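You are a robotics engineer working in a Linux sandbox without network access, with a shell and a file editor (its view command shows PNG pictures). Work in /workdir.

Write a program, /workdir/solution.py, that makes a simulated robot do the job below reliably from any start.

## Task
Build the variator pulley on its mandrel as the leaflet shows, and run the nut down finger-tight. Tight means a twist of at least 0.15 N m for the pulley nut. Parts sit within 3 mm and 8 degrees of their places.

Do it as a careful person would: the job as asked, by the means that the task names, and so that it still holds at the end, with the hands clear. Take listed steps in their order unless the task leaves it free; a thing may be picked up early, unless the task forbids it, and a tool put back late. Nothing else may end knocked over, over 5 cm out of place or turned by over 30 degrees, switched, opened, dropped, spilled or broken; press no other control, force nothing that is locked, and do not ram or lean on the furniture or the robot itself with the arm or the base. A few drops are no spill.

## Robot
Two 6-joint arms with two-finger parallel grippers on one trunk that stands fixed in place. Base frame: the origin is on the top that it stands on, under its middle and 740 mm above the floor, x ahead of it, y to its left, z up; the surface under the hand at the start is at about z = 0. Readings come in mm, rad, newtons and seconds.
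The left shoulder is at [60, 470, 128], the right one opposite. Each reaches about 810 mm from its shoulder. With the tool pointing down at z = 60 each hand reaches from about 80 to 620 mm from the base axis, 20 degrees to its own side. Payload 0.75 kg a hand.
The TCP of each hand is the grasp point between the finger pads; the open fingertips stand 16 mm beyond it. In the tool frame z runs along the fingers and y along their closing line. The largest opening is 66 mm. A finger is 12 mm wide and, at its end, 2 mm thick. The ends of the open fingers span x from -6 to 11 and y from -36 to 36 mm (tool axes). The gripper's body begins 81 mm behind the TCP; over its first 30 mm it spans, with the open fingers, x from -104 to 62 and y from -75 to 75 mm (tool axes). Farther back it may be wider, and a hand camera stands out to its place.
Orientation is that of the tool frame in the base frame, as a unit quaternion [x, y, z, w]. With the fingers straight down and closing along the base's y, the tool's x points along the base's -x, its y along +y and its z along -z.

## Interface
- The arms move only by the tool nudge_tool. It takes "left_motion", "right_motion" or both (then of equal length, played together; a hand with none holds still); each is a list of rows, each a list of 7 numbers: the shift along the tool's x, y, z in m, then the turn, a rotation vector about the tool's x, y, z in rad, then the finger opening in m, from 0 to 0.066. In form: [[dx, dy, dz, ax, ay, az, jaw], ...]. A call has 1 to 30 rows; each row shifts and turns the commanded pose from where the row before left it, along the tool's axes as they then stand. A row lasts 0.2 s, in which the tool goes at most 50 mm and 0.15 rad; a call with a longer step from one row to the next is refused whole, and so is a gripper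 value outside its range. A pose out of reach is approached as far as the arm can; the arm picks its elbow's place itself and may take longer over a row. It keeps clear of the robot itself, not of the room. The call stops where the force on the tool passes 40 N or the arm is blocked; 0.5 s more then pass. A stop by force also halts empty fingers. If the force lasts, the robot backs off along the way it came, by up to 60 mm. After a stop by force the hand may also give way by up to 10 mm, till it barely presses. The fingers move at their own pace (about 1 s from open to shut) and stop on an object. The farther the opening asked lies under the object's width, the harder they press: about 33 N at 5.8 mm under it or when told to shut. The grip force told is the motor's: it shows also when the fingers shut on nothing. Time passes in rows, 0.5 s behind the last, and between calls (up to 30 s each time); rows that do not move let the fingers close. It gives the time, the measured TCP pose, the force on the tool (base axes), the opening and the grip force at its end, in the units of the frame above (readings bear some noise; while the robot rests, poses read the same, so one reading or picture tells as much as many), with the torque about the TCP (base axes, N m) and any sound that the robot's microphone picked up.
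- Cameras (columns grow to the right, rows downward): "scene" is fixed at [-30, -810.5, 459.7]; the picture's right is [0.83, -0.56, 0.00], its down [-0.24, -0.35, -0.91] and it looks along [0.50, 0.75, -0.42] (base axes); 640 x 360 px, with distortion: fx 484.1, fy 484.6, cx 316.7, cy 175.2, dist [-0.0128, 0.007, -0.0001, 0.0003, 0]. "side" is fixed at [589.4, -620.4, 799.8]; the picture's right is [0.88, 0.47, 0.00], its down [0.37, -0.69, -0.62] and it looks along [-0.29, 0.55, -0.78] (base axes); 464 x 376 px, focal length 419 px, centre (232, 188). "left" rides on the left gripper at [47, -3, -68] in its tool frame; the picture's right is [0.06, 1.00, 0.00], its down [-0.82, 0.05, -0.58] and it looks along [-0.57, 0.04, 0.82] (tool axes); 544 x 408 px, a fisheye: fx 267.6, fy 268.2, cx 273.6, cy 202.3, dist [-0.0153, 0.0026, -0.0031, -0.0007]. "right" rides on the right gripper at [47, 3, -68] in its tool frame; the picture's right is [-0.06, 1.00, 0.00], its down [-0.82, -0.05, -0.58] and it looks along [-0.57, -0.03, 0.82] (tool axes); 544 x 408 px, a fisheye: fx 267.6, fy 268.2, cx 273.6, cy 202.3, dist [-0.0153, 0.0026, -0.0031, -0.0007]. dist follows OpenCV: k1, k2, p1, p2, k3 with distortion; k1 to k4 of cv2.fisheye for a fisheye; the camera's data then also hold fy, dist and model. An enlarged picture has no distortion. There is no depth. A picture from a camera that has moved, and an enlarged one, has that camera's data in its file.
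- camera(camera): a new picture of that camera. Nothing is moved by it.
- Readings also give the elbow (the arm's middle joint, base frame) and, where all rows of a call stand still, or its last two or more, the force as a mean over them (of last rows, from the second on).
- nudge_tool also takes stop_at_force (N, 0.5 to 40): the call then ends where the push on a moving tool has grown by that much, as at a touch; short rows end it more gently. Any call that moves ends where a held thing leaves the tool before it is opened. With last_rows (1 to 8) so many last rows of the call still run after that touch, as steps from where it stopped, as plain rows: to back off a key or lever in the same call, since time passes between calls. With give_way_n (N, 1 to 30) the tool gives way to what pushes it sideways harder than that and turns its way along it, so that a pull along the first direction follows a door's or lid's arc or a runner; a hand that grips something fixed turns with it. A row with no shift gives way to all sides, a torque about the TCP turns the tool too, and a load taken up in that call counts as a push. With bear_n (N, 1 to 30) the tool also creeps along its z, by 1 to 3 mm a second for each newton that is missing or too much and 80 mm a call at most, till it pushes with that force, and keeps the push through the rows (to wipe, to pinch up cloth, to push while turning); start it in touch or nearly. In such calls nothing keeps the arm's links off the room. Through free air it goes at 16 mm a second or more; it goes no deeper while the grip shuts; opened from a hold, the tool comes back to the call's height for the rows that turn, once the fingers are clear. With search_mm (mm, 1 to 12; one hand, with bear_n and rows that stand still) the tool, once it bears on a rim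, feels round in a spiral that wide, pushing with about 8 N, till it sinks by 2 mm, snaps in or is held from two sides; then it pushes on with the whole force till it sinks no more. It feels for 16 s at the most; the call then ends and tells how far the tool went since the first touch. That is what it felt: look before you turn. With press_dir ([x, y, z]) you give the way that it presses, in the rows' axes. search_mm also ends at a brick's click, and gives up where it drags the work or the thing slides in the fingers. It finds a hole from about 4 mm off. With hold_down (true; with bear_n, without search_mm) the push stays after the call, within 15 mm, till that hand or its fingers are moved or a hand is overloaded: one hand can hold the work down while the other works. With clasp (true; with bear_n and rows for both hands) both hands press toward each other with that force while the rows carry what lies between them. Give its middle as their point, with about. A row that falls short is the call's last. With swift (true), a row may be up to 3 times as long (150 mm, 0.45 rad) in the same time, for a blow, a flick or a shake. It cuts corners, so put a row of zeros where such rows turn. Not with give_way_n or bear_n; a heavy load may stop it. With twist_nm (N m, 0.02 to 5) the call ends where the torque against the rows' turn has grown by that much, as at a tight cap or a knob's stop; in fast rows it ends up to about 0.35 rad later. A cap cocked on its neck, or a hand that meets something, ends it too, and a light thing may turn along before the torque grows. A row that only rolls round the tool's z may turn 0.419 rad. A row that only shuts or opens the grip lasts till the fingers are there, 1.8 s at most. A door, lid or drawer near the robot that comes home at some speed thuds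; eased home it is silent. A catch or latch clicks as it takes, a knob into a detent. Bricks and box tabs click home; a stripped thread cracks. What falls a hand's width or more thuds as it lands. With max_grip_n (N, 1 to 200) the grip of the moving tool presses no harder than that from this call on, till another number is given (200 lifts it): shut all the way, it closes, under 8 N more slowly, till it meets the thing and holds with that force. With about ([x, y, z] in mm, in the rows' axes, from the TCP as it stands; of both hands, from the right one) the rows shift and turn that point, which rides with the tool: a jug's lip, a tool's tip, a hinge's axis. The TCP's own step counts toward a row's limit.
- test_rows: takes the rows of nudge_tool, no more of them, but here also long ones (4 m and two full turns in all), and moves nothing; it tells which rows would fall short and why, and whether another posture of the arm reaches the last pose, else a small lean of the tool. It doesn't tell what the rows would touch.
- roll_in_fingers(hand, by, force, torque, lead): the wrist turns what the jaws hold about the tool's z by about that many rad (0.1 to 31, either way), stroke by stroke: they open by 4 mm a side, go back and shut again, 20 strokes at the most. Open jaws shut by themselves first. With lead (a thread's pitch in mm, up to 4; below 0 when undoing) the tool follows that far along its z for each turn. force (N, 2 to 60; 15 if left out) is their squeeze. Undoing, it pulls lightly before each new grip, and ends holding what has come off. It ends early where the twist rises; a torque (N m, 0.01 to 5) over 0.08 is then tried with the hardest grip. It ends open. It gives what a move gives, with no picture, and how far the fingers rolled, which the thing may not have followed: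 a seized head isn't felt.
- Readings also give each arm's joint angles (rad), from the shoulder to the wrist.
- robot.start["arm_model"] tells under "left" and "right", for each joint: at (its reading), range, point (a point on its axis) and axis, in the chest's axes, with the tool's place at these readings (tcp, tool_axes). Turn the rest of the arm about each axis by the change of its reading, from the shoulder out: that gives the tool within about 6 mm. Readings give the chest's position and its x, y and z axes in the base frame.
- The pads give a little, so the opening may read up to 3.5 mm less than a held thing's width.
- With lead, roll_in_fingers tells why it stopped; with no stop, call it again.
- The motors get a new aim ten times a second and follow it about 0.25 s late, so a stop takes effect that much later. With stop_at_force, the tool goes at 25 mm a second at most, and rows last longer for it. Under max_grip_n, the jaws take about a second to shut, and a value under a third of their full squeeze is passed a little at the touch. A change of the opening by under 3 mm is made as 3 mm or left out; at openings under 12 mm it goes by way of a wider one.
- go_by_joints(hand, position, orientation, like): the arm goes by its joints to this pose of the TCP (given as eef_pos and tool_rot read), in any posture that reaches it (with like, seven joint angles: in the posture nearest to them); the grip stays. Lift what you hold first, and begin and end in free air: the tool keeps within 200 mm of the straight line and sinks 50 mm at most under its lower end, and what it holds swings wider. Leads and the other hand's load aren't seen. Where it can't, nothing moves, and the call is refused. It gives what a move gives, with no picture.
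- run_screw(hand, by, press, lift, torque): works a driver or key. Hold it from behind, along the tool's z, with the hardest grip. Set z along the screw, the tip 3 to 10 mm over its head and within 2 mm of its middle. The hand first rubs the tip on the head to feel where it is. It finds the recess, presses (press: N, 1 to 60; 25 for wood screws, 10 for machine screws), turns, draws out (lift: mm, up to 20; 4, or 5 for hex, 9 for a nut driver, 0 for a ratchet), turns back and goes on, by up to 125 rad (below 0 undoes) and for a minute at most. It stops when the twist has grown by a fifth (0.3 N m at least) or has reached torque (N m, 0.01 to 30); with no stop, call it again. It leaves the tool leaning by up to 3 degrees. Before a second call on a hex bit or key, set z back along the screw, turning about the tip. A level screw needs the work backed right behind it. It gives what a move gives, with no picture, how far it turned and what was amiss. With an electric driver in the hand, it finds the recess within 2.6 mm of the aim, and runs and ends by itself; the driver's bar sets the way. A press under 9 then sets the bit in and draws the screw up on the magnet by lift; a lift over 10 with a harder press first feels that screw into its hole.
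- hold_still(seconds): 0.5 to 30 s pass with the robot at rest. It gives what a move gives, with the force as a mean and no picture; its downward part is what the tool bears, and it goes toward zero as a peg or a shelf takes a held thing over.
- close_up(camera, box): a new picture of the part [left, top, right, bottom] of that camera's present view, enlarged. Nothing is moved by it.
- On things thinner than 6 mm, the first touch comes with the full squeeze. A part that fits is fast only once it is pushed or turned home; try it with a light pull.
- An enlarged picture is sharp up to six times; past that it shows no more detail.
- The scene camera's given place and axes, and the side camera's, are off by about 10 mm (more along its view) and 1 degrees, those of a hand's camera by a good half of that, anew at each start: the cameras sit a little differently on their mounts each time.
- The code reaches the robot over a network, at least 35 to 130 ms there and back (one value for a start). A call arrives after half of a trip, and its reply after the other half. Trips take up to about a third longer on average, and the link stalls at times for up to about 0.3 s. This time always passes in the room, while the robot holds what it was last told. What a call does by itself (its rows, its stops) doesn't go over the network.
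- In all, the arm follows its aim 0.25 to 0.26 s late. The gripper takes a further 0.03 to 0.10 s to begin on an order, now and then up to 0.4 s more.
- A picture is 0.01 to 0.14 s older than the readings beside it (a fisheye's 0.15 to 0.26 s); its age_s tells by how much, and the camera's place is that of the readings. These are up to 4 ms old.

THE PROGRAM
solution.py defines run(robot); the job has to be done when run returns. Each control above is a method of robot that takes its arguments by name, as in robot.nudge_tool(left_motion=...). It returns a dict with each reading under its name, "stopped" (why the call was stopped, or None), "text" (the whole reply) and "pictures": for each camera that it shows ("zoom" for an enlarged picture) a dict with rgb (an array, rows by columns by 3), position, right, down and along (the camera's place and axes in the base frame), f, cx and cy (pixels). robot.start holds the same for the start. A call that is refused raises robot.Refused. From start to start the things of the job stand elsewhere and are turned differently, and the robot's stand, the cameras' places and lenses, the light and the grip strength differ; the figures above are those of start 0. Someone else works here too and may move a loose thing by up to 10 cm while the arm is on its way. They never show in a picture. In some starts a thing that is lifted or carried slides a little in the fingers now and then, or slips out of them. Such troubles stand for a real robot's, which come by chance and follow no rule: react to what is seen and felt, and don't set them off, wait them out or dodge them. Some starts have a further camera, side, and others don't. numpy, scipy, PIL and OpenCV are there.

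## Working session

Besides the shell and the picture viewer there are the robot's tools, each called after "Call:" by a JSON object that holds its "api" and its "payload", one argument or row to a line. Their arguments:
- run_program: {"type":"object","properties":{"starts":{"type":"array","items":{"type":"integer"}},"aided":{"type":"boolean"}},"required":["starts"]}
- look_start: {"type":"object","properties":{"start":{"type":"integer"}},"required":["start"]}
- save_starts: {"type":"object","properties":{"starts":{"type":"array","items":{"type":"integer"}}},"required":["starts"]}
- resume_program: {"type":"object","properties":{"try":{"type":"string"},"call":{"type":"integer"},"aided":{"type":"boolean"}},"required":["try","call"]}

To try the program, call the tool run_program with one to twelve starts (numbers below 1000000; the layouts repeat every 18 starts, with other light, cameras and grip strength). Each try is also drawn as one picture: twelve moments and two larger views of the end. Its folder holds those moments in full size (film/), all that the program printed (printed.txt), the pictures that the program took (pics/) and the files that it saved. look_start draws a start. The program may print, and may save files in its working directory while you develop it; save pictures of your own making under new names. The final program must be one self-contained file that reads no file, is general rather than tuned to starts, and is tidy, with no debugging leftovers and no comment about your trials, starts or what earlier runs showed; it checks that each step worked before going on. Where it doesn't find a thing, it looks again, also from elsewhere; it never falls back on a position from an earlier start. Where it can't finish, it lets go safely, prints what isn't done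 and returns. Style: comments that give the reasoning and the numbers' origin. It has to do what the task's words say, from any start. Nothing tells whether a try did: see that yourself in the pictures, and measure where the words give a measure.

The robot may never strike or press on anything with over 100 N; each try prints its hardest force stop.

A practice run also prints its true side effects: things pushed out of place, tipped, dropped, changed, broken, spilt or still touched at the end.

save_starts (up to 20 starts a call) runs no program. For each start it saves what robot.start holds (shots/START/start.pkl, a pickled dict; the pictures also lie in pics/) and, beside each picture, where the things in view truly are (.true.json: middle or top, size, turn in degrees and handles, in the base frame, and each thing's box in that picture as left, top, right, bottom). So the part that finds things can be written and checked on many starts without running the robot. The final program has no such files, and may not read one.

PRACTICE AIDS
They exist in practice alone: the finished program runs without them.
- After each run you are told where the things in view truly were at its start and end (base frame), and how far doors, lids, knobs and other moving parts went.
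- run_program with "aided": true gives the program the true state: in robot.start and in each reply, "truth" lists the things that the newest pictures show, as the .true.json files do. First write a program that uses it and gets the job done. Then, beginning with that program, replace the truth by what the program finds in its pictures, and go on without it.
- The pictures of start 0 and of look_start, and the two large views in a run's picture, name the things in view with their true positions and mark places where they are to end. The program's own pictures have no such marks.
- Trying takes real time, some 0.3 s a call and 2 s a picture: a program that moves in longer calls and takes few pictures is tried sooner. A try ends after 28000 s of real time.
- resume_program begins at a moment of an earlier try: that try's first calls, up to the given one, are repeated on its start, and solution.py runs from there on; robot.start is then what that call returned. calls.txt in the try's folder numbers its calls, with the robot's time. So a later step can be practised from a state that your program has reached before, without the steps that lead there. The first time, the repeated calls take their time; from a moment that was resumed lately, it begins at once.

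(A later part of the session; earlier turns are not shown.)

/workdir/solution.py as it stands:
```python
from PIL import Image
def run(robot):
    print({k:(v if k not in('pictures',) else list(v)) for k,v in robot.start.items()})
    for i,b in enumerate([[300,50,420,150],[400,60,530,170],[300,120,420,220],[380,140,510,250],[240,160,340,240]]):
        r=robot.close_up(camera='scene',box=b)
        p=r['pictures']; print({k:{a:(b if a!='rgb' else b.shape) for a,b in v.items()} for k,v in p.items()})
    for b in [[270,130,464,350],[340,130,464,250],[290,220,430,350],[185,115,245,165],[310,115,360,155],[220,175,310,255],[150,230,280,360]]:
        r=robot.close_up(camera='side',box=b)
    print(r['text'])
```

View /workdir/v/a.png

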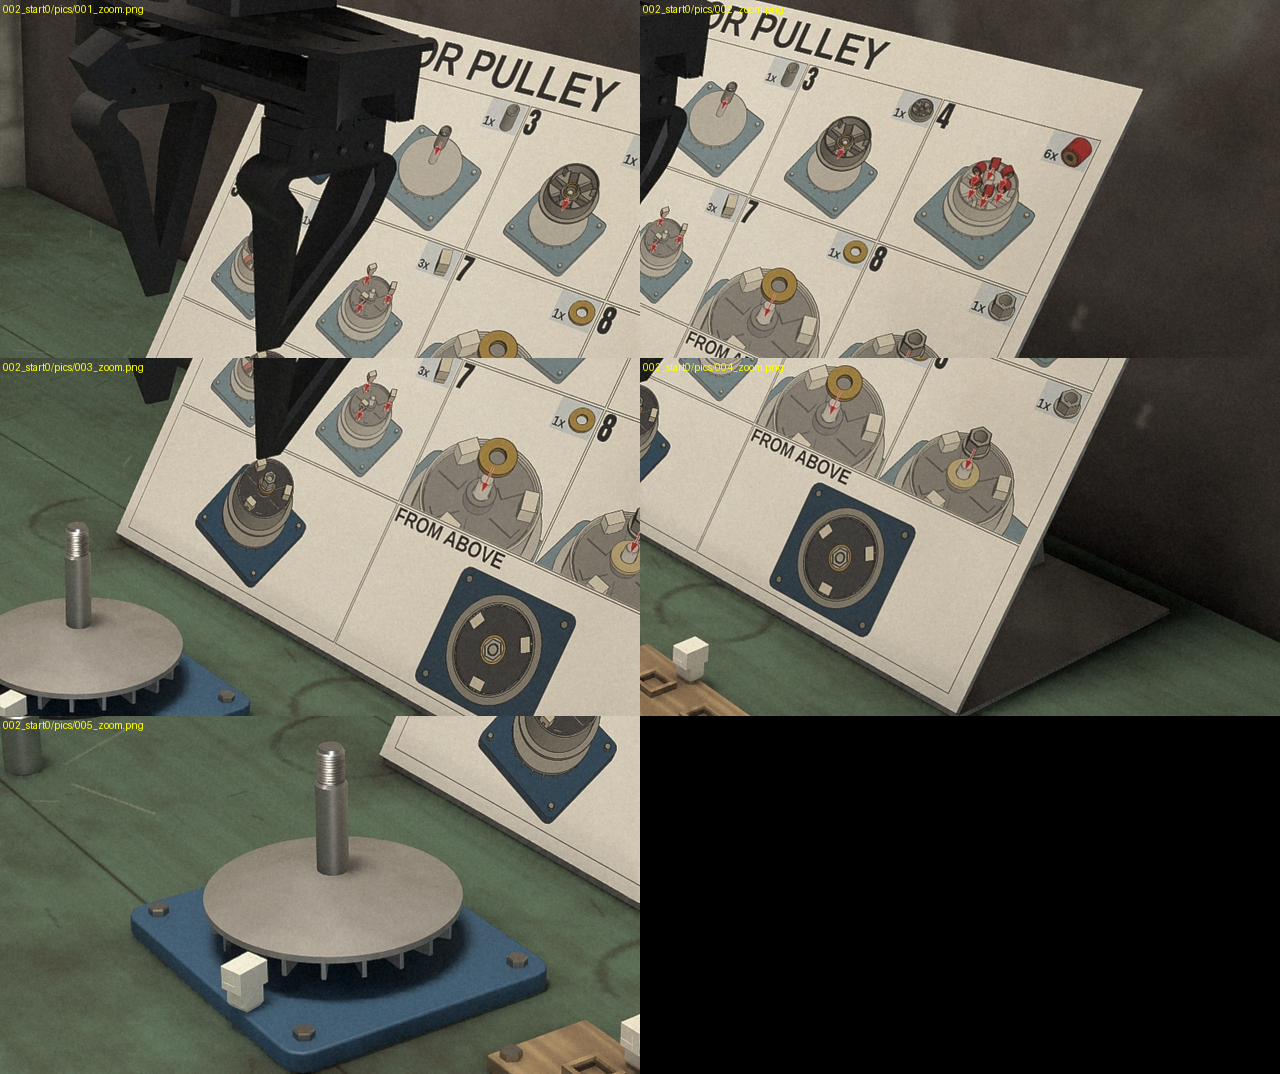

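View /workdir/v/b.png

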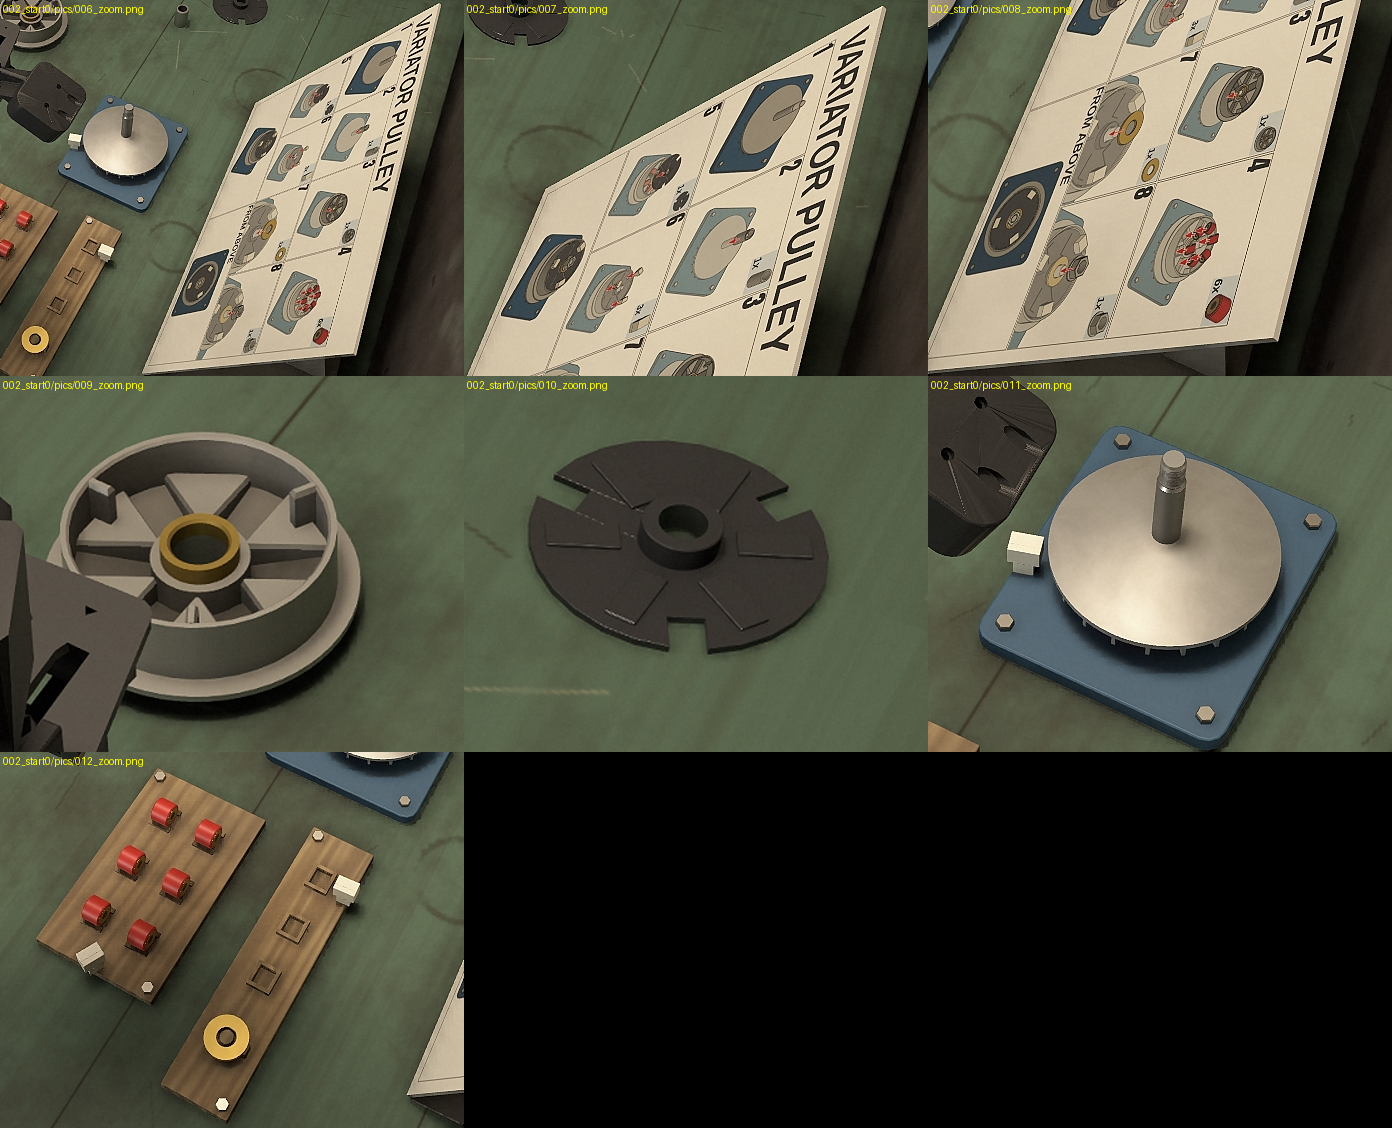

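View /workdir/v/c.png

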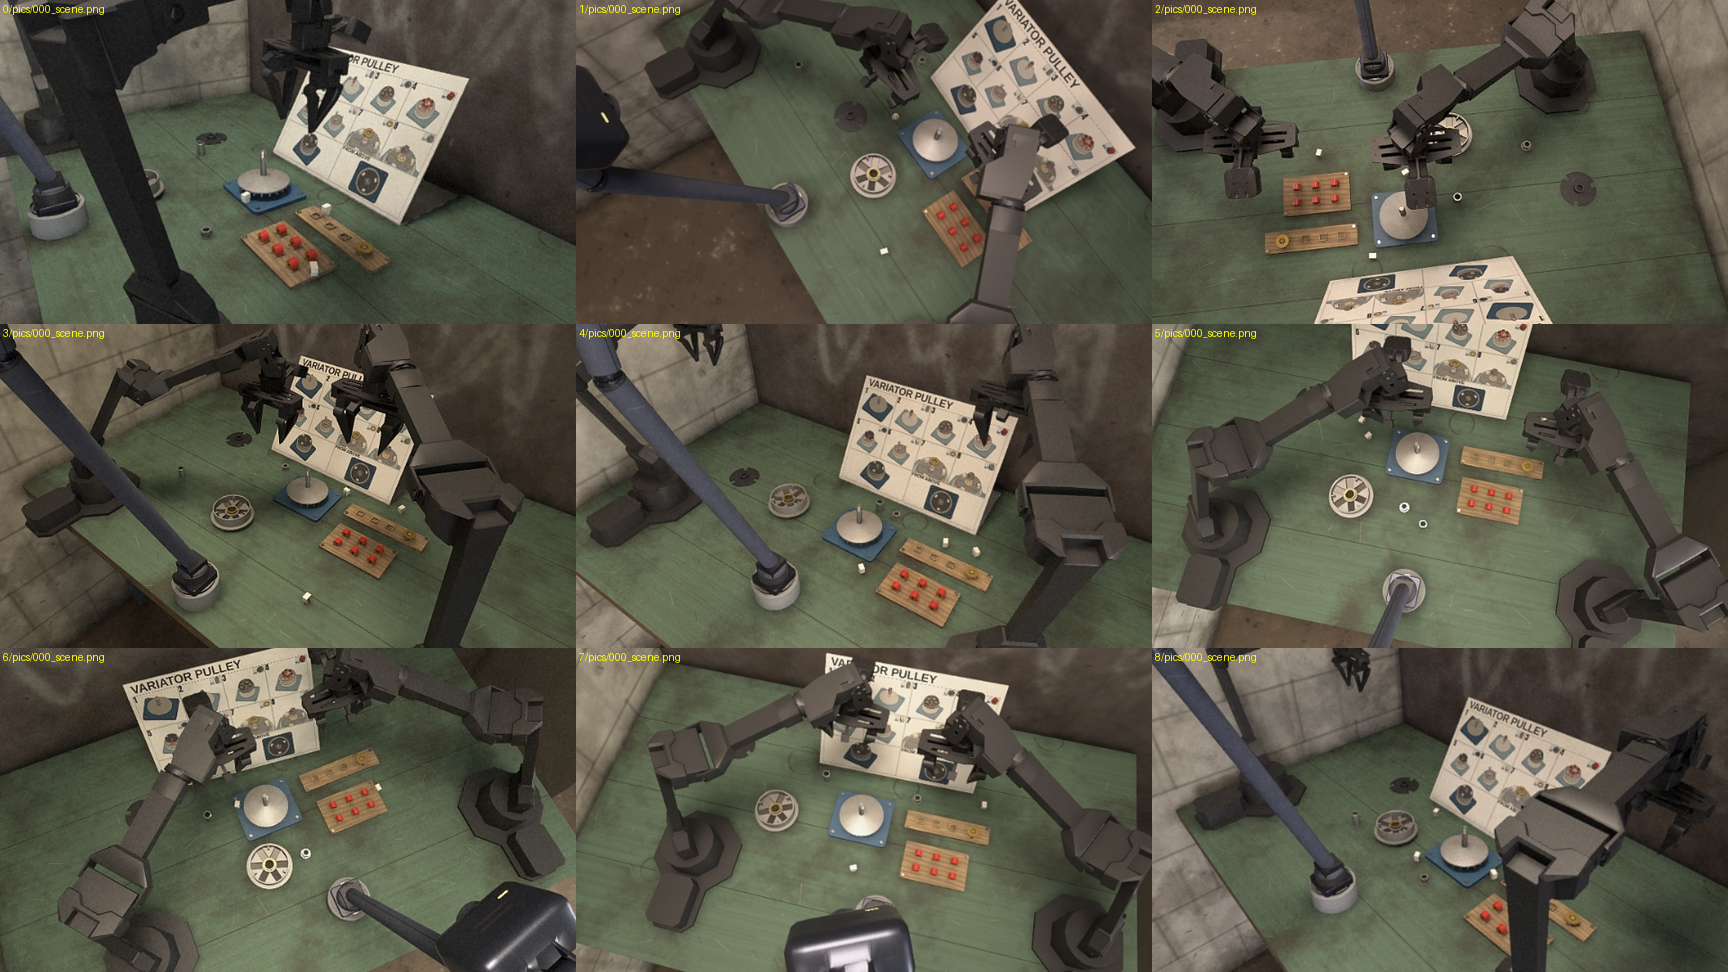

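View /workdir/v/d.png

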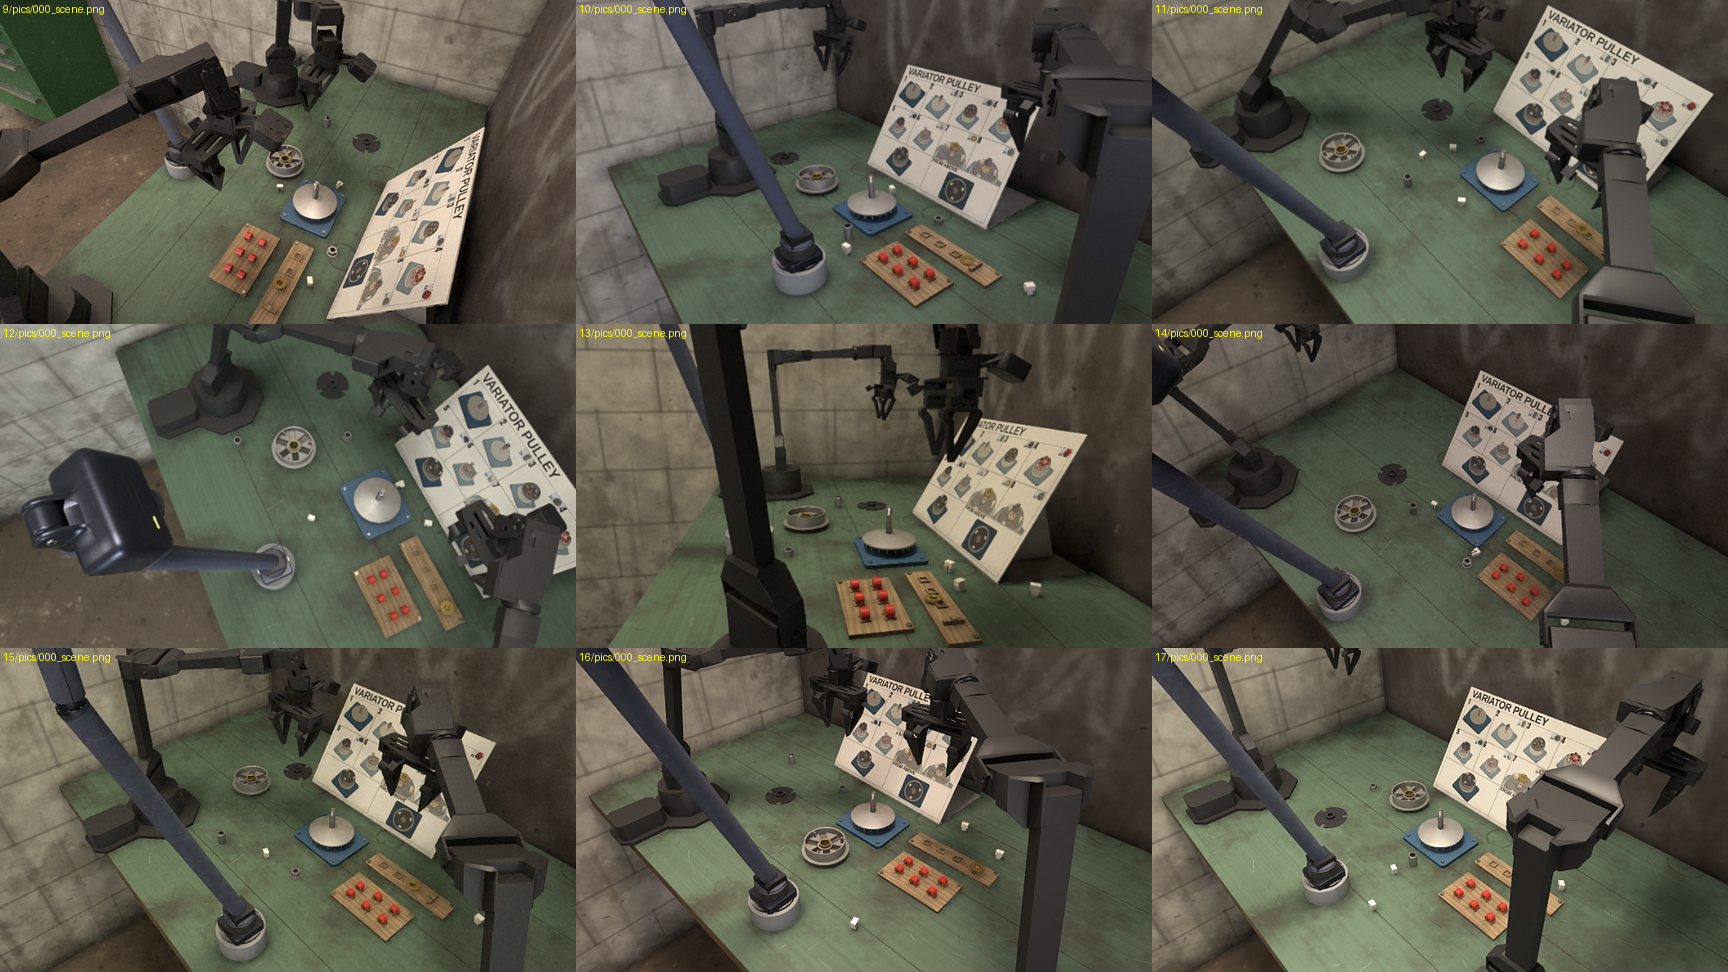

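```bash
cd /workdir; cat > tr.py <<'E'
import json,glob,pickle
def truth(s):
    T={}
    for f in glob.glob(f'shots/{s}/pics/*.true.json'):
        for t in json.load(open(f))['things']:
            T[(t['name'],tuple(t['centre']))]=t
    return list(T.values())
if __name__=='__main__':
  for s in range(18):
    T=truth(s); st=pickle.load(open(f'shots/{s}/start.pkl','rb'))
    print(s,'L',st['left_eef_pos'],'R',st['right_eef_pos'],list(st['pictures']),'sh',st['arm_model']['left']['point'][1],st['arm_model']['right']['point'][1],st['chest position'])
    o=''
    for n in ['steel bush','sliding pulley face','ramp plate','slide guide','thick washer','pulley nut','leaflet']:
        o+=' | '+n.split()[-1]+' '+' '.join(f"{[int(x) for x in t['centre']]}@{t['yaw']:.0f}"+(f"T{t['tilt']}" if t['tilt'] else '') for t in T if t['name']==n)
    print('   ',o)
    r=[t for t in T if t['name']=='roller weight']; print('     rollers',len(r),[int(sum(t['centre'][i] for t in r)/len(r)) for i in range(3)],r[0]['yaw'], set(t['name'] for t in T)-{'steel bush','sliding pulley face','ramp plate','slide guide','thick washer','pulley nut','leaflet','roller weight'})
E
python3 tr.py; python3 -c "
import numpy,scipy,cv2,PIL,sys;print(numpy.__version__,scipy.__version__,cv2.__version__,sys.version)"; pip list 2>/dev/null
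```

```text
0 L [396.0, 470.7, 252.9] R [317.5, -336.5, 257.3] ['scene', 'right', 'left', 'side'] sh [60.0, 470.0, 0.0] [60.0, -470.0, 0.0] [0.1, -0.0, 128.1]
     | bush [361, 151, 17]@87 | face [159, 35, 19]@27 | plate [429, 235, 5]@24 | guide [330, -139, 20]@106 [439, -263, 18]@93 [309, -392, 18]@153 | washer [417, -394, 18]@-90 | nut [217, -189, 7]@-30 | leaflet [623, -153, 133]@-88
     rollers 6 [310, -315, 17] -90.0 set()
1 L [286.5, 33.4, 254.1] R [346.9, -231.4, 255.8] ['scene', 'right', 'left', 'side'] sh [60.0, 470.0, 0.0] [60.0, -470.0, 0.0] [0.1, 0.1, 127.8]
     | bush [213, 307, 17]@-43 | face [213, -48, 19]@168 | plate [255, 119, 5]@-107 | guide [348, 52, 10]@-111T180 [283, -411, 10]@108 [131, -215, 10]@73 | washer [417, -344, 18]@-90 | nut [504, 149, 7]@31 | leaflet [576, -120, 133]@-94
     rollers 6 [310, -265, 17] -90.0 set()
2 L [342.2, 85.9, 254.5] R [296.7, -191.0, 256.3] ['scene', 'right', 'left', 'side'] sh [60.0, 470.0, 0.0] [60.0, -470.0, 0.0] [0.0, -0.2, 127.9]
     | bush [361, 169, 17]@111 | face [195, 172, 19]@-125 | plate [367, 467, 5]@-171 | guide [473, -39, 10]@177 [209, -155, 10]@-106 [282, 52, 10]@-154 | washer [417, -244, 18]@-90 | nut [243, 360, 7]@-114 | leaflet [608, 72, 133]@-89
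     rollers 6 [310, -165, 17] -90.0 set()
3 L [287.4, 25.6, 254.5] R [293.0, -198.0, 313.7] ['scene', 'right', 'left', 'side'] sh [60.0, 470.0, 0.0] [60.0, -470.0, 0.0] [-0.0, -0.0, 128.0]
     | bush [248, 340, 17]@-147 | face [212, 101, 19]@6 | plate [496, 344, 5]@-135 | guide [122, -200, 10]@-93 [494, -238, 10]@-108 [469, -87, 10]@171 | washer [417, -294, 18]@-90 | nut [460, 120, 7]@-140 | leaflet [601, 6, 133]@-92
     rollers 6 [310, -215, 17] -90.0 set()
4 L [300.7, 470.6, 324.7] R [311.3, -336.2, 338.4] ['scene', 'right', 'left', 'side'] sh [60.0, 470.0, 0.0] [60.0, -470.0, 0.0] [0.1, -0.1, 127.8]
     | bush [341, -57, 17]@-154 | face [226, 158, 19]@113 | plate [248, 351, 5]@-109 | guide [333, -330, 10]@138 [144, -128, 10]@-39 [321, -257, 10]@113 | washer [267, -344, 18]@-90 | nut [344, -107, 7]@-93 | leaflet [489, -97, 133]@-90
     rollers 6 [160, -265, 17] -90.0 set()
5 L [344.0, 78.7, 254.9] R [335.4, -248.7, 256.6] ['scene', 'right', 'left', 'side'] sh [60.0, 470.0, 0.0] [60.0, -470.0, 0.0] [-0.0, -0.2, 128.1]
     | bush [164, -11, 17]@-43 | face [201, 183, 19]@79 | plate [435, 355, 5]@119 | guide [406, 205, 10]@-109 [513, -269, 10]@111 [367, 178, 10]@55 | washer [367, -244, 18]@-90 | nut [201, 45, 7]@65 | leaflet [584, 40, 133]@-90
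     rollers 6 [260, -165, 17] -90.0 set()
6 L [311.1, 166.4, 256.0] R [337.1, -103.0, 254.9] ['scene', 'right', 'left', 'side'] sh [60.0, 470.0, 0.0] [60.0, -470.0, 0.0] [0.1, 0.0, 128.2]
     | bush [325, 234, 17]@113 | face [149, 139, 19]@-169 | plate [399, 389, 5]@-94 | guide [323, 155, 20]@-120 [500, -202, 10]@-117 [225, -195, 18]@-88 | washer [317, -194, 18]@-90 | nut [144, 44, 7]@72 | leaflet [508, 91, 133]@-96
     rollers 6 [210, -115, 17] -90.0 set()
7 L [323.5, 140.2, 255.3] R [275.6, -85.3, 277.5] ['scene', 'right', 'left', 'side'] sh [60.0, 470.0, 0.0] [60.0, -470.0, 0.0] [0.0, -0.0, 127.9]
     | bush [332, 207, 17]@-57 | face [208, 309, 19]@175 | plate [377, 472, 5]@92 | guide [106, 79, 10]@28 [346, -212, 10]@96 [-45, -60, 10]@108 | washer [267, -194, 18]@-90 | nut [327, -40, 7]@-60 | leaflet [471, 30, 133]@-89
     rollers 6 [160, -115, 17] -90.0 set()
8 L [396.3, 469.5, 251.5] R [351.8, -459.0, 256.9] ['scene', 'right', 'left', 'side'] sh [60.0, 470.0, 0.0] [60.0, -470.0, 0.0] [-0.1, -0.2, 128.0]
     | bush [179, 185, 17]@17 | face [231, 80, 19]@115 | plate [386, 239, 5]@-132 | guide [356, 63, 10]@114 [206, -35, 10]@-58 [296, -199, 10]@-26 | washer [317, -394, 18]@-90 | nut [174, -99, 7]@-86 | leaflet [493, -75, 133]@-89
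     rollers 6 [210, -315, 17] -90.0 set()
9 L [325.5, 134.8, 255.6] R [306.6, -175.3, 299.2] ['scene', 'right', 'left', 'side'] sh [60.0, 470.0, 0.0] [60.0, -470.0, 0.0] [-0.1, -0.1, 127.9]
     | bush [291, 364, 17]@-120 | face [253, 140, 19]@79 | plate [432, 345, 5]@18 | guide [466, -152, 10]@33 [421, 139, 6]@83T90 [283, 51, 10]@-62 | washer [410, -186, 13]@-89T13 | nut [481, -59, 7]@53 | leaflet [627, 2, 133]@-91
     rollers 6 [311, -165, 17] -90.0 set()
10 L [396.3, 469.3, 251.2] R [329.2, -256.7, 256.5] ['scene', 'right', 'left', 'side'] sh [60.0, 470.0, 0.0] [60.0, -470.0, 0.0] [0.0, -0.1, 128.0]
     | bush [141, 44, 17]@-116 | face [211, 287, 19]@23 | plate [224, 496, 5]@143 | guide [295, -290, 10]@61 [109, 5, 10]@-174 [336, 130, 10]@162 | washer [271, -171, 10]@-97 | nut [330, -36, 7]@128 | leaflet [484, 90, 133]@-90
     rollers 6 [160, -115, 17] -89.0 set()
11 L [347.3, 61.1, 254.1] R [307.6, -283.8, 257.2] ['scene', 'right', 'left', 'side'] sh [60.0, 470.0, 0.0] [60.0, -470.0, 0.0] [-0.1, 0.0, 128.0]
     | bush [215, 68, 17]@-33 | face [146, 242, 19]@131 | plate [437, 218, 5]@-114 | guide [367, 78, 10]@-138 [294, 109, 10]@-81 [272, -55, 10]@42 | washer [420, -279, 12]@-102T11 | nut [442, 54, 7]@70 | leaflet [636, -101, 133]@-91
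     rollers 6 [308, -265, 17] -90.0 set()
12 L [325.5, 136.5, 255.3] R [315.9, -158.1, 255.8] ['scene', 'right', 'left', 'side'] sh [60.0, 470.0, 0.0] [60.0, -470.0, 0.0] [0.1, -0.1, 128.1]
     | bush [45, 324, 17]@5 | face [169, 254, 19]@74 | plate [344, 382, 5]@153 | guide [130, 70, 10]@46 [367, 57, 6]@118T90 [378, -58, 10]@-128 | washer [316, -244, 18]@-89 | nut [310, 228, 7]@124 | leaflet [504, -53, 133]@-90
     rollers 6 [210, -165, 17] -90.0 set()
13 L [395.9, 470.2, 252.0] R [313.9, -276.0, 257.0] ['scene', 'right', 'left', 'side'] sh [60.0, 470.0, 0.0] [60.0, -470.0, 0.0] [-0.1, 0.0, 127.8]
     | bush [223, 274, 17]@21 | face [124, 134, 19]@93 | plate [322, 274, 5]@-42 | guide [383, -166, 10]@-148 [372, -239, 10]@110 [492, -277, 10]@58 | washer [311, -277, 12]@-101T10 | nut [80, -41, 7]@164 | leaflet [527, -19, 133]@-86
     rollers 6 [210, -265, 17] -90.0 set()
14 L [300.6, 470.0, 324.6] R [306.1, -284.0, 331.9] ['scene', 'right', 'left', 'side'] sh [60.0, 470.0, 0.0] [60.0, -470.0, 0.0] [-0.0, -0.0, 128.0]
     | bush [294, 68, 17]@-57 | face [174, 168, 19]@-14 | plate [350, 216, 5]@-153 | guide [313, -139, 6]@-11T90 [311, -398, 10]@39 [348, 40, 10]@-169 | washer [411, -324, 10]@-95 | nut [275, -143, 7]@155 | leaflet [578, -73, 133]@-89
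     rollers 6 [306, -265, 17] -90.0 set()
15 L [299.9, 186.1, 256.0] R [339.2, -98.2, 254.7] ['scene', 'right', 'left', 'side'] sh [60.0, 470.0, 0.0] [60.0, -470.0, 0.0] [-0.1, 0.2, 127.9]
     | bush [126, 262, 17]@112 | face [325, 406, 19]@169 | plate [474, 370, 5]@91 | guide [180, 151, 10]@161 [476, -158, 10]@-14 [396, -288, 10]@-9 | washer [364, -143, 14]@-95 | nut [194, 59, 7]@-111 | leaflet [567, 92, 133]@-90
     rollers 6 [258, -115, 17] -90.0 set()
16 L [324.1, 140.1, 255.6] R [328.3, -130.1, 255.9] ['scene', 'right', 'left', 'side'] sh [60.0, 470.0, 0.0] [60.0, -470.0, 0.0] [0.0, -0.0, 128.0]
     | bush [402, 442, 17]@90 | face [187, 54, 19]@175 | plate [262, 322, 5]@-168 | guide [482, -145, 10]@16 [446, -258, 10]@6 [78, -144, 10]@-76 | washer [367, -244, 18]@-90 | nut [398, 208, 7]@101 | leaflet [564, 115, 133]@-94
     rollers 6 [260, -165, 17] -89.0 set()
17 L [396.8, 469.6, 281.4] R [389.7, -445.2, 287.1] ['scene', 'right', 'left', 'side'] sh [60.0, 470.0, 0.0] [60.0, -470.0, 0.0] [0.1, -0.1, 127.9]
     | bush [186, -75, 17]@88 | face [341, 120, 19]@-106 | plate [141, 213, 5]@-66 | guide [137, -65, 10]@-20 [39, -115, 10]@-6 [373, -357, 10]@138 | washer [321, -296, 14]@-107 | nut [303, 240, 7]@33 | leaflet [532, -84, 133]@-90
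     rollers 6 [210, -265, 17] -90.0 set()
2.3.5 1.16.1 4.12.0 3.13.15 (main, Aug  5 2026, 12:25:43) [GCC 15.3.0]
```

```bash
cd /workdir; cat > x0.py <<'E'
import numpy as np, pickle, time
from scipy.spatial.transform import Rotation as Rot
np.set_printoptions(precision=2,suppress=True,linewidth=200)
DOWN=np.array([[-1,0,0],[0,1,0],[0,0,-1.]])
def Rz(a): return Rot.from_rotvec([0,0,a]).as_matrix()
def Ry(a): return Rot.from_rotvec([0,a,0]).as_matrix()
def Rx(a): return Rot.from_rotvec([a,0,0]).as_matrix()
class X:
    def __init__(s,robot):
        s.r=robot; s.last=robot.start; s.jaw={'left':.066,'right':.066}; s.log=[]
    def pose(s,h): return np.array(s.last[h+'_eef_pos']),Rot.from_quat(s.last[h+'_tool_rot']).as_matrix()
    def call(s,name,**k):
        t=time.time(); r=getattr(s.r,name)(**k); s.last=r
        s.log.append((name,k,{a:b for a,b in r.items()}))
        return r
    def rows(s,p0,R0,p,R,jaw,step=30,still=2):
        w=Rot.from_matrix(R0.T@R).as_rotvec(); n=int(max(1,np.ceil(np.linalg.norm(p-p0)/step),np.ceil(np.linalg.norm(w)/.14)))
        out=[];Rc=R0
        for i in range(n):
            out.append([*(Rc.T@(p-p0)/n/1000),*(w/n),jaw]); Rc=Rc@Rot.from_rotvec(w/n).as_matrix()
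        return [[float(x) for x in r] for r in out]+[[0,0,0,0,0,0,jaw]]*still
    def go(s,h,p,R,**k):
        p0,R0=s.pose(h); p=np.array(p,float)
        rows=s.rows(p0,R0,p,R,s.jaw[h])
        for i in range(0,len(rows),30):
            r=s.call('nudge_tool',**{h+'_motion':rows[i:i+30]},**k)
        p1,R1=s.pose(h)
        print(h,'go',p,'err',p1-p,'rot',np.degrees(Rot.from_matrix(R1@R.T).as_rotvec()),'F',r[h+'_contact_force'],r['stopped'],list(r['pictures']),r['t'])
    def save(s): pickle.dump((s.r.start,s.log),open('log.pkl','wb'))
E
cat x0.py > solution.py; cat >> solution.py <<'E'
def run(robot):
    x=X(robot); h='right'
    x.go(h,[330,-110,200],DOWN)
    print(x.last['text'])
    def n(d,k=1,still=2):
        p0,R0=x.pose(h)
        r=x.call('nudge_tool',right_motion=[[*[a/1000/k for a in d[:3]],*[a/k for a in d[3:]],.066]]*k+[[0,0,0,0,0,0,.066]]*still)
        p1,R1=x.pose(h)
        print(d,k,still,'moved',R0.T@(p1-p0),np.degrees(Rot.from_matrix(R0.T@R1).as_rotvec()),r['right_contact_force'],r['t'])
    for i in range(3): n([0,0,0,0,0,0])
    for ax in range(3):
        for v in [1,1,1,1,1,-1,-1,-1,-1,-1,5,-5,10,-10]:
            d=[0]*6; d[ax]=v; n(d)
    for ax in range(3,6):
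        for v in [.01,.01,.01,.01,-.01,-.01,-.01,-.01,.1,-.1]:
            d=[0]*6; d[ax]=v; n(d)
    r=x.call('camera',camera='right'); print(r['text'])
    r=x.call('close_up',camera='right',box=[200,100,344,208]); print(r['text'], {a:b for a,b in r['pictures']['zoom'].items() if a!='rgb'})
    r=x.call('close_up',camera='right',box=[0,0,544,408]); print(r['text'], {a:b for a,b in r['pictures']['zoom'].items() if a!='rgb'})
    r=x.call('close_up',camera='right',box=[20,20,120,100]); print(r['text'], {a:b for a,b in r['pictures']['zoom'].items() if a!='rgb'})
    r=x.call('close_up',camera='right',box=[250,150,280,170]); print(r['text'], {a:b for a,b in r['pictures']['zoom'].items() if a!='rgb'})
    x.save()
E
```

```text
(no output)
```

Call:
{"api": "run_program", "payload": {
  "starts": [0]
}}

```text
start 0: the program ran to its end; ended at 94 s after 81 calls; force stops 0; side effects: none; picture: runs/003_start0/film.png
truly, at the start (base frame, mm): steel bush middle [361.0, 151.0, 17.0], turned 87.0 degrees; sliding pulley face middle [159.0, 35.0, 19.0], turned 27.0 degrees; ramp plate middle [429.0, 235.0, 5.0], turned 24.0 degrees; roller weight middle [291.0, -270.0, 17.0], turned -90.0 degrees; roller weight middle [291.0, -315.0, 17.0], turned -91.0 degrees; roller weight middle [291.0, -360.0, 17.0], turned -90.0 degrees; roller weight middle [329.0, -270.0, 17.0], turned -90.0 degrees; roller weight middle [329.0, -315.0, 17.0], turned -90.0 degrees; roller weight middle [329.0, -360.0, 17.0], turned -90.0 degrees; slide guide middle [330.0, -139.0, 20.0], turned 106.0 degrees; slide guide middle [439.0, -263.0, 18.0], turned 93.0 degrees; slide guide middle [309.0, -392.0, 18.0], turned 153.0 degrees; thick washer middle [417.0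, -394.0, 18.0], turned -90.0 degrees; pulley nut middle [217.0, -189.0, 7.0], turned -30.0 degrees; leaflet middle [623.0, -153.0, 133.0], turned -88.0 degrees
truly, at the end (base frame, mm): steel bush middle [361.0, 151.0, 17.0], turned 87.0 degrees; sliding pulley face middle [159.0, 35.0, 19.0], turned 27.0 degrees; ramp plate middle [429.0, 235.0, 5.0], turned 24.0 degrees; roller weight middle [291.0, -270.0, 17.0], turned -90.0 degrees; roller weight middle [291.0, -315.0, 17.0], turned -91.0 degrees; roller weight middle [291.0, -360.0, 17.0], turned -90.0 degrees; roller weight middle [329.0, -270.0, 17.0], turned -90.0 degrees; roller weight middle [329.0, -315.0, 17.0], turned -90.0 degrees; roller weight middle [329.0, -360.0, 17.0], turned -90.0 degrees; slide guide middle [330.0, -139.0, 20.0], turned 106.0 degrees; slide guide middle [439.0, -263.0, 18.0], turned 93.0 degrees; slide guide middle [309.0, -392.0, 18.0], turned 153.0 degrees; thick washer middle [417.0, -394.0, 18.0], turned -90.0 degrees; pulley nut middle [217.0, -189.0, 7.0], turned -30.0 degrees; leaflet middle [623.0, -153.0, 133.0], turned -88.0 degrees
.25] [ 0.   -0.34 -0.11] [5.2, 5.5, 1.9] 75.0
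[0, 0, 0, 0, -0.01, 0] 1 2 moved [-0.81 -0.1   0.17] [-0.   -0.23  0.  ] [6.4, 6.6, 2.1] 76.2
[0, 0, 0, 0, -0.01, 0] 1 2 moved [-0.79  0.1  -0.33] [ 0.11 -0.46  0.12] [7.3, 9.9, 3.9] 77.4
[0, 0, 0, 0, -0.01, 0] 1 2 moved [-0.62  0.22  1.08] [ 0.23 -0.58 -0.22] [7.4, 10.3, 2.4] 78.6
[0, 0, 0, 0, 0.1, 0] 1 2 moved [ 2.67 -0.82 -6.15] [-0.8   4.81 -0.05] [-7.8, -8.2, -4.3] 79.8
[0, 0, 0, 0, -0.1, 0] 1 2 moved [-2.97  1.54  6.84] [ 0.81 -4.7  -0.18] [8.8, 10.7, 3.4] 81.0
[0, 0, 0, 0, 0, 0.01] 1 2 moved [-0.51 -0.79  0.81] [ 0.11 -0.22  0.46] [8.1, 11.7, 3.5] 82.2
[0, 0, 0, 0, 0, 0.01] 1 2 moved [-0.2   0.41  0.29] [-0.23 -0.22  0.8 ] [6.1, 8.7, 1.1] 83.4
[0, 0, 0, 0, 0, 0.01] 1 2 moved [ 0.1 -0.1 -0.1] [-0.    0.    0.34] [7.7, 9.8, 2.2] 84.6
[0, 0, 0, 0, 0, 0.01] 1 2 moved [ 0.09 -0.2   0.1 ] [-0.    0.01  0.8 ] [2.9, 4.2, -1.7] 85.8
[0, 0, 0, 0, 0, -0.01] 1 2 moved [ 0.1  -0.01 -0.2 ] [ 0.   -0.   -0.23] [6.0, 7.3, 0.1] 87.0
[0, 0, 0, 0, 0, -0.01] 1 2 moved [ 0.19 -0.2   0.2 ] [ 0.   -0.01 -0.8 ] [9.2, 11.6, 3.1] 88.2
[0, 0, 0, 0, 0, -0.01] 1 2 moved [ 0.1 -0.1 -0.1] [ 0.    0.11 -0.23] [6.1, 7.1, 1.7] 89.5
[0, 0, 0, 0, 0, -0.01] 1 2 moved [ 0.  -0.  -0.2] [ 0.   -0.01 -0.69] [5.5, 7.4, 1.4] 90.7
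[0, 0, 0, 0, 0, 0.1] 1 2 moved [ 0.1 -0.  -0.2] [-0.02 -0.07  5.16] [4.7, 7.1, 0.5] 91.9
[0, 0, 0, 0, 0, -0.1] 1 2 moved [ 0.52 -0.96 -0.48] [ 0.13  0.06 -5.27] [-1.7, -2.9, -5.0] 93.1
taken
3.49 times; it has an f, cx and cy of its own {'position': array([ 284.9, -104.1,  261.2]), 'right': array([ 0.06,  1.  , -0.02]), 'down': array([ 0.82, -0.04,  0.57]), 'along': array([ 0.57, -0.05, -0.82]), 'f': 933.4, 'cx': 278.3, 'cy': 454.8, 'age_s': 0.186}
0.47 times; it has an f, cx and cy of its own {'position': array([ 284.9, -104.1,  261.3]), 'right': array([ 0.06,  1.  , -0.02]), 'down': array([ 0.82, -0.04,  0.57]), 'along': array([ 0.57, -0.05, -0.82]), 'f': 126.8, 'cx': 271.8, 'cy': 271.8, 'age_s': 0.215}
1.21 times; it has an f, cx and cy of its own {'position': array([ 284.9, -104.1,  261.3]), 'right': array([ 0.06,  1.  , -0.02]), 'down': array([ 0.82, -0.04,  0.57]), 'along': array([ 0.57, -0.05, -0.82]), 'f': 323.1, 'cx': 692.7, 'cy': 692.7, 'age_s': 0.215}
7.58 times; it has an f, cx and cy of its own {'position': array([ 284.9, -104.1,  261.3]), 'right': array([ 0.06,  1.  , -0.02]), 'down': array([ 0.82, -0.04,  0.57]), 'along': array([ 0.57, -0.05, -0.82]), 'f': 2029.4, 'cx': 338.3, 'cy': 595.7, 'age_s': 0.191}
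```

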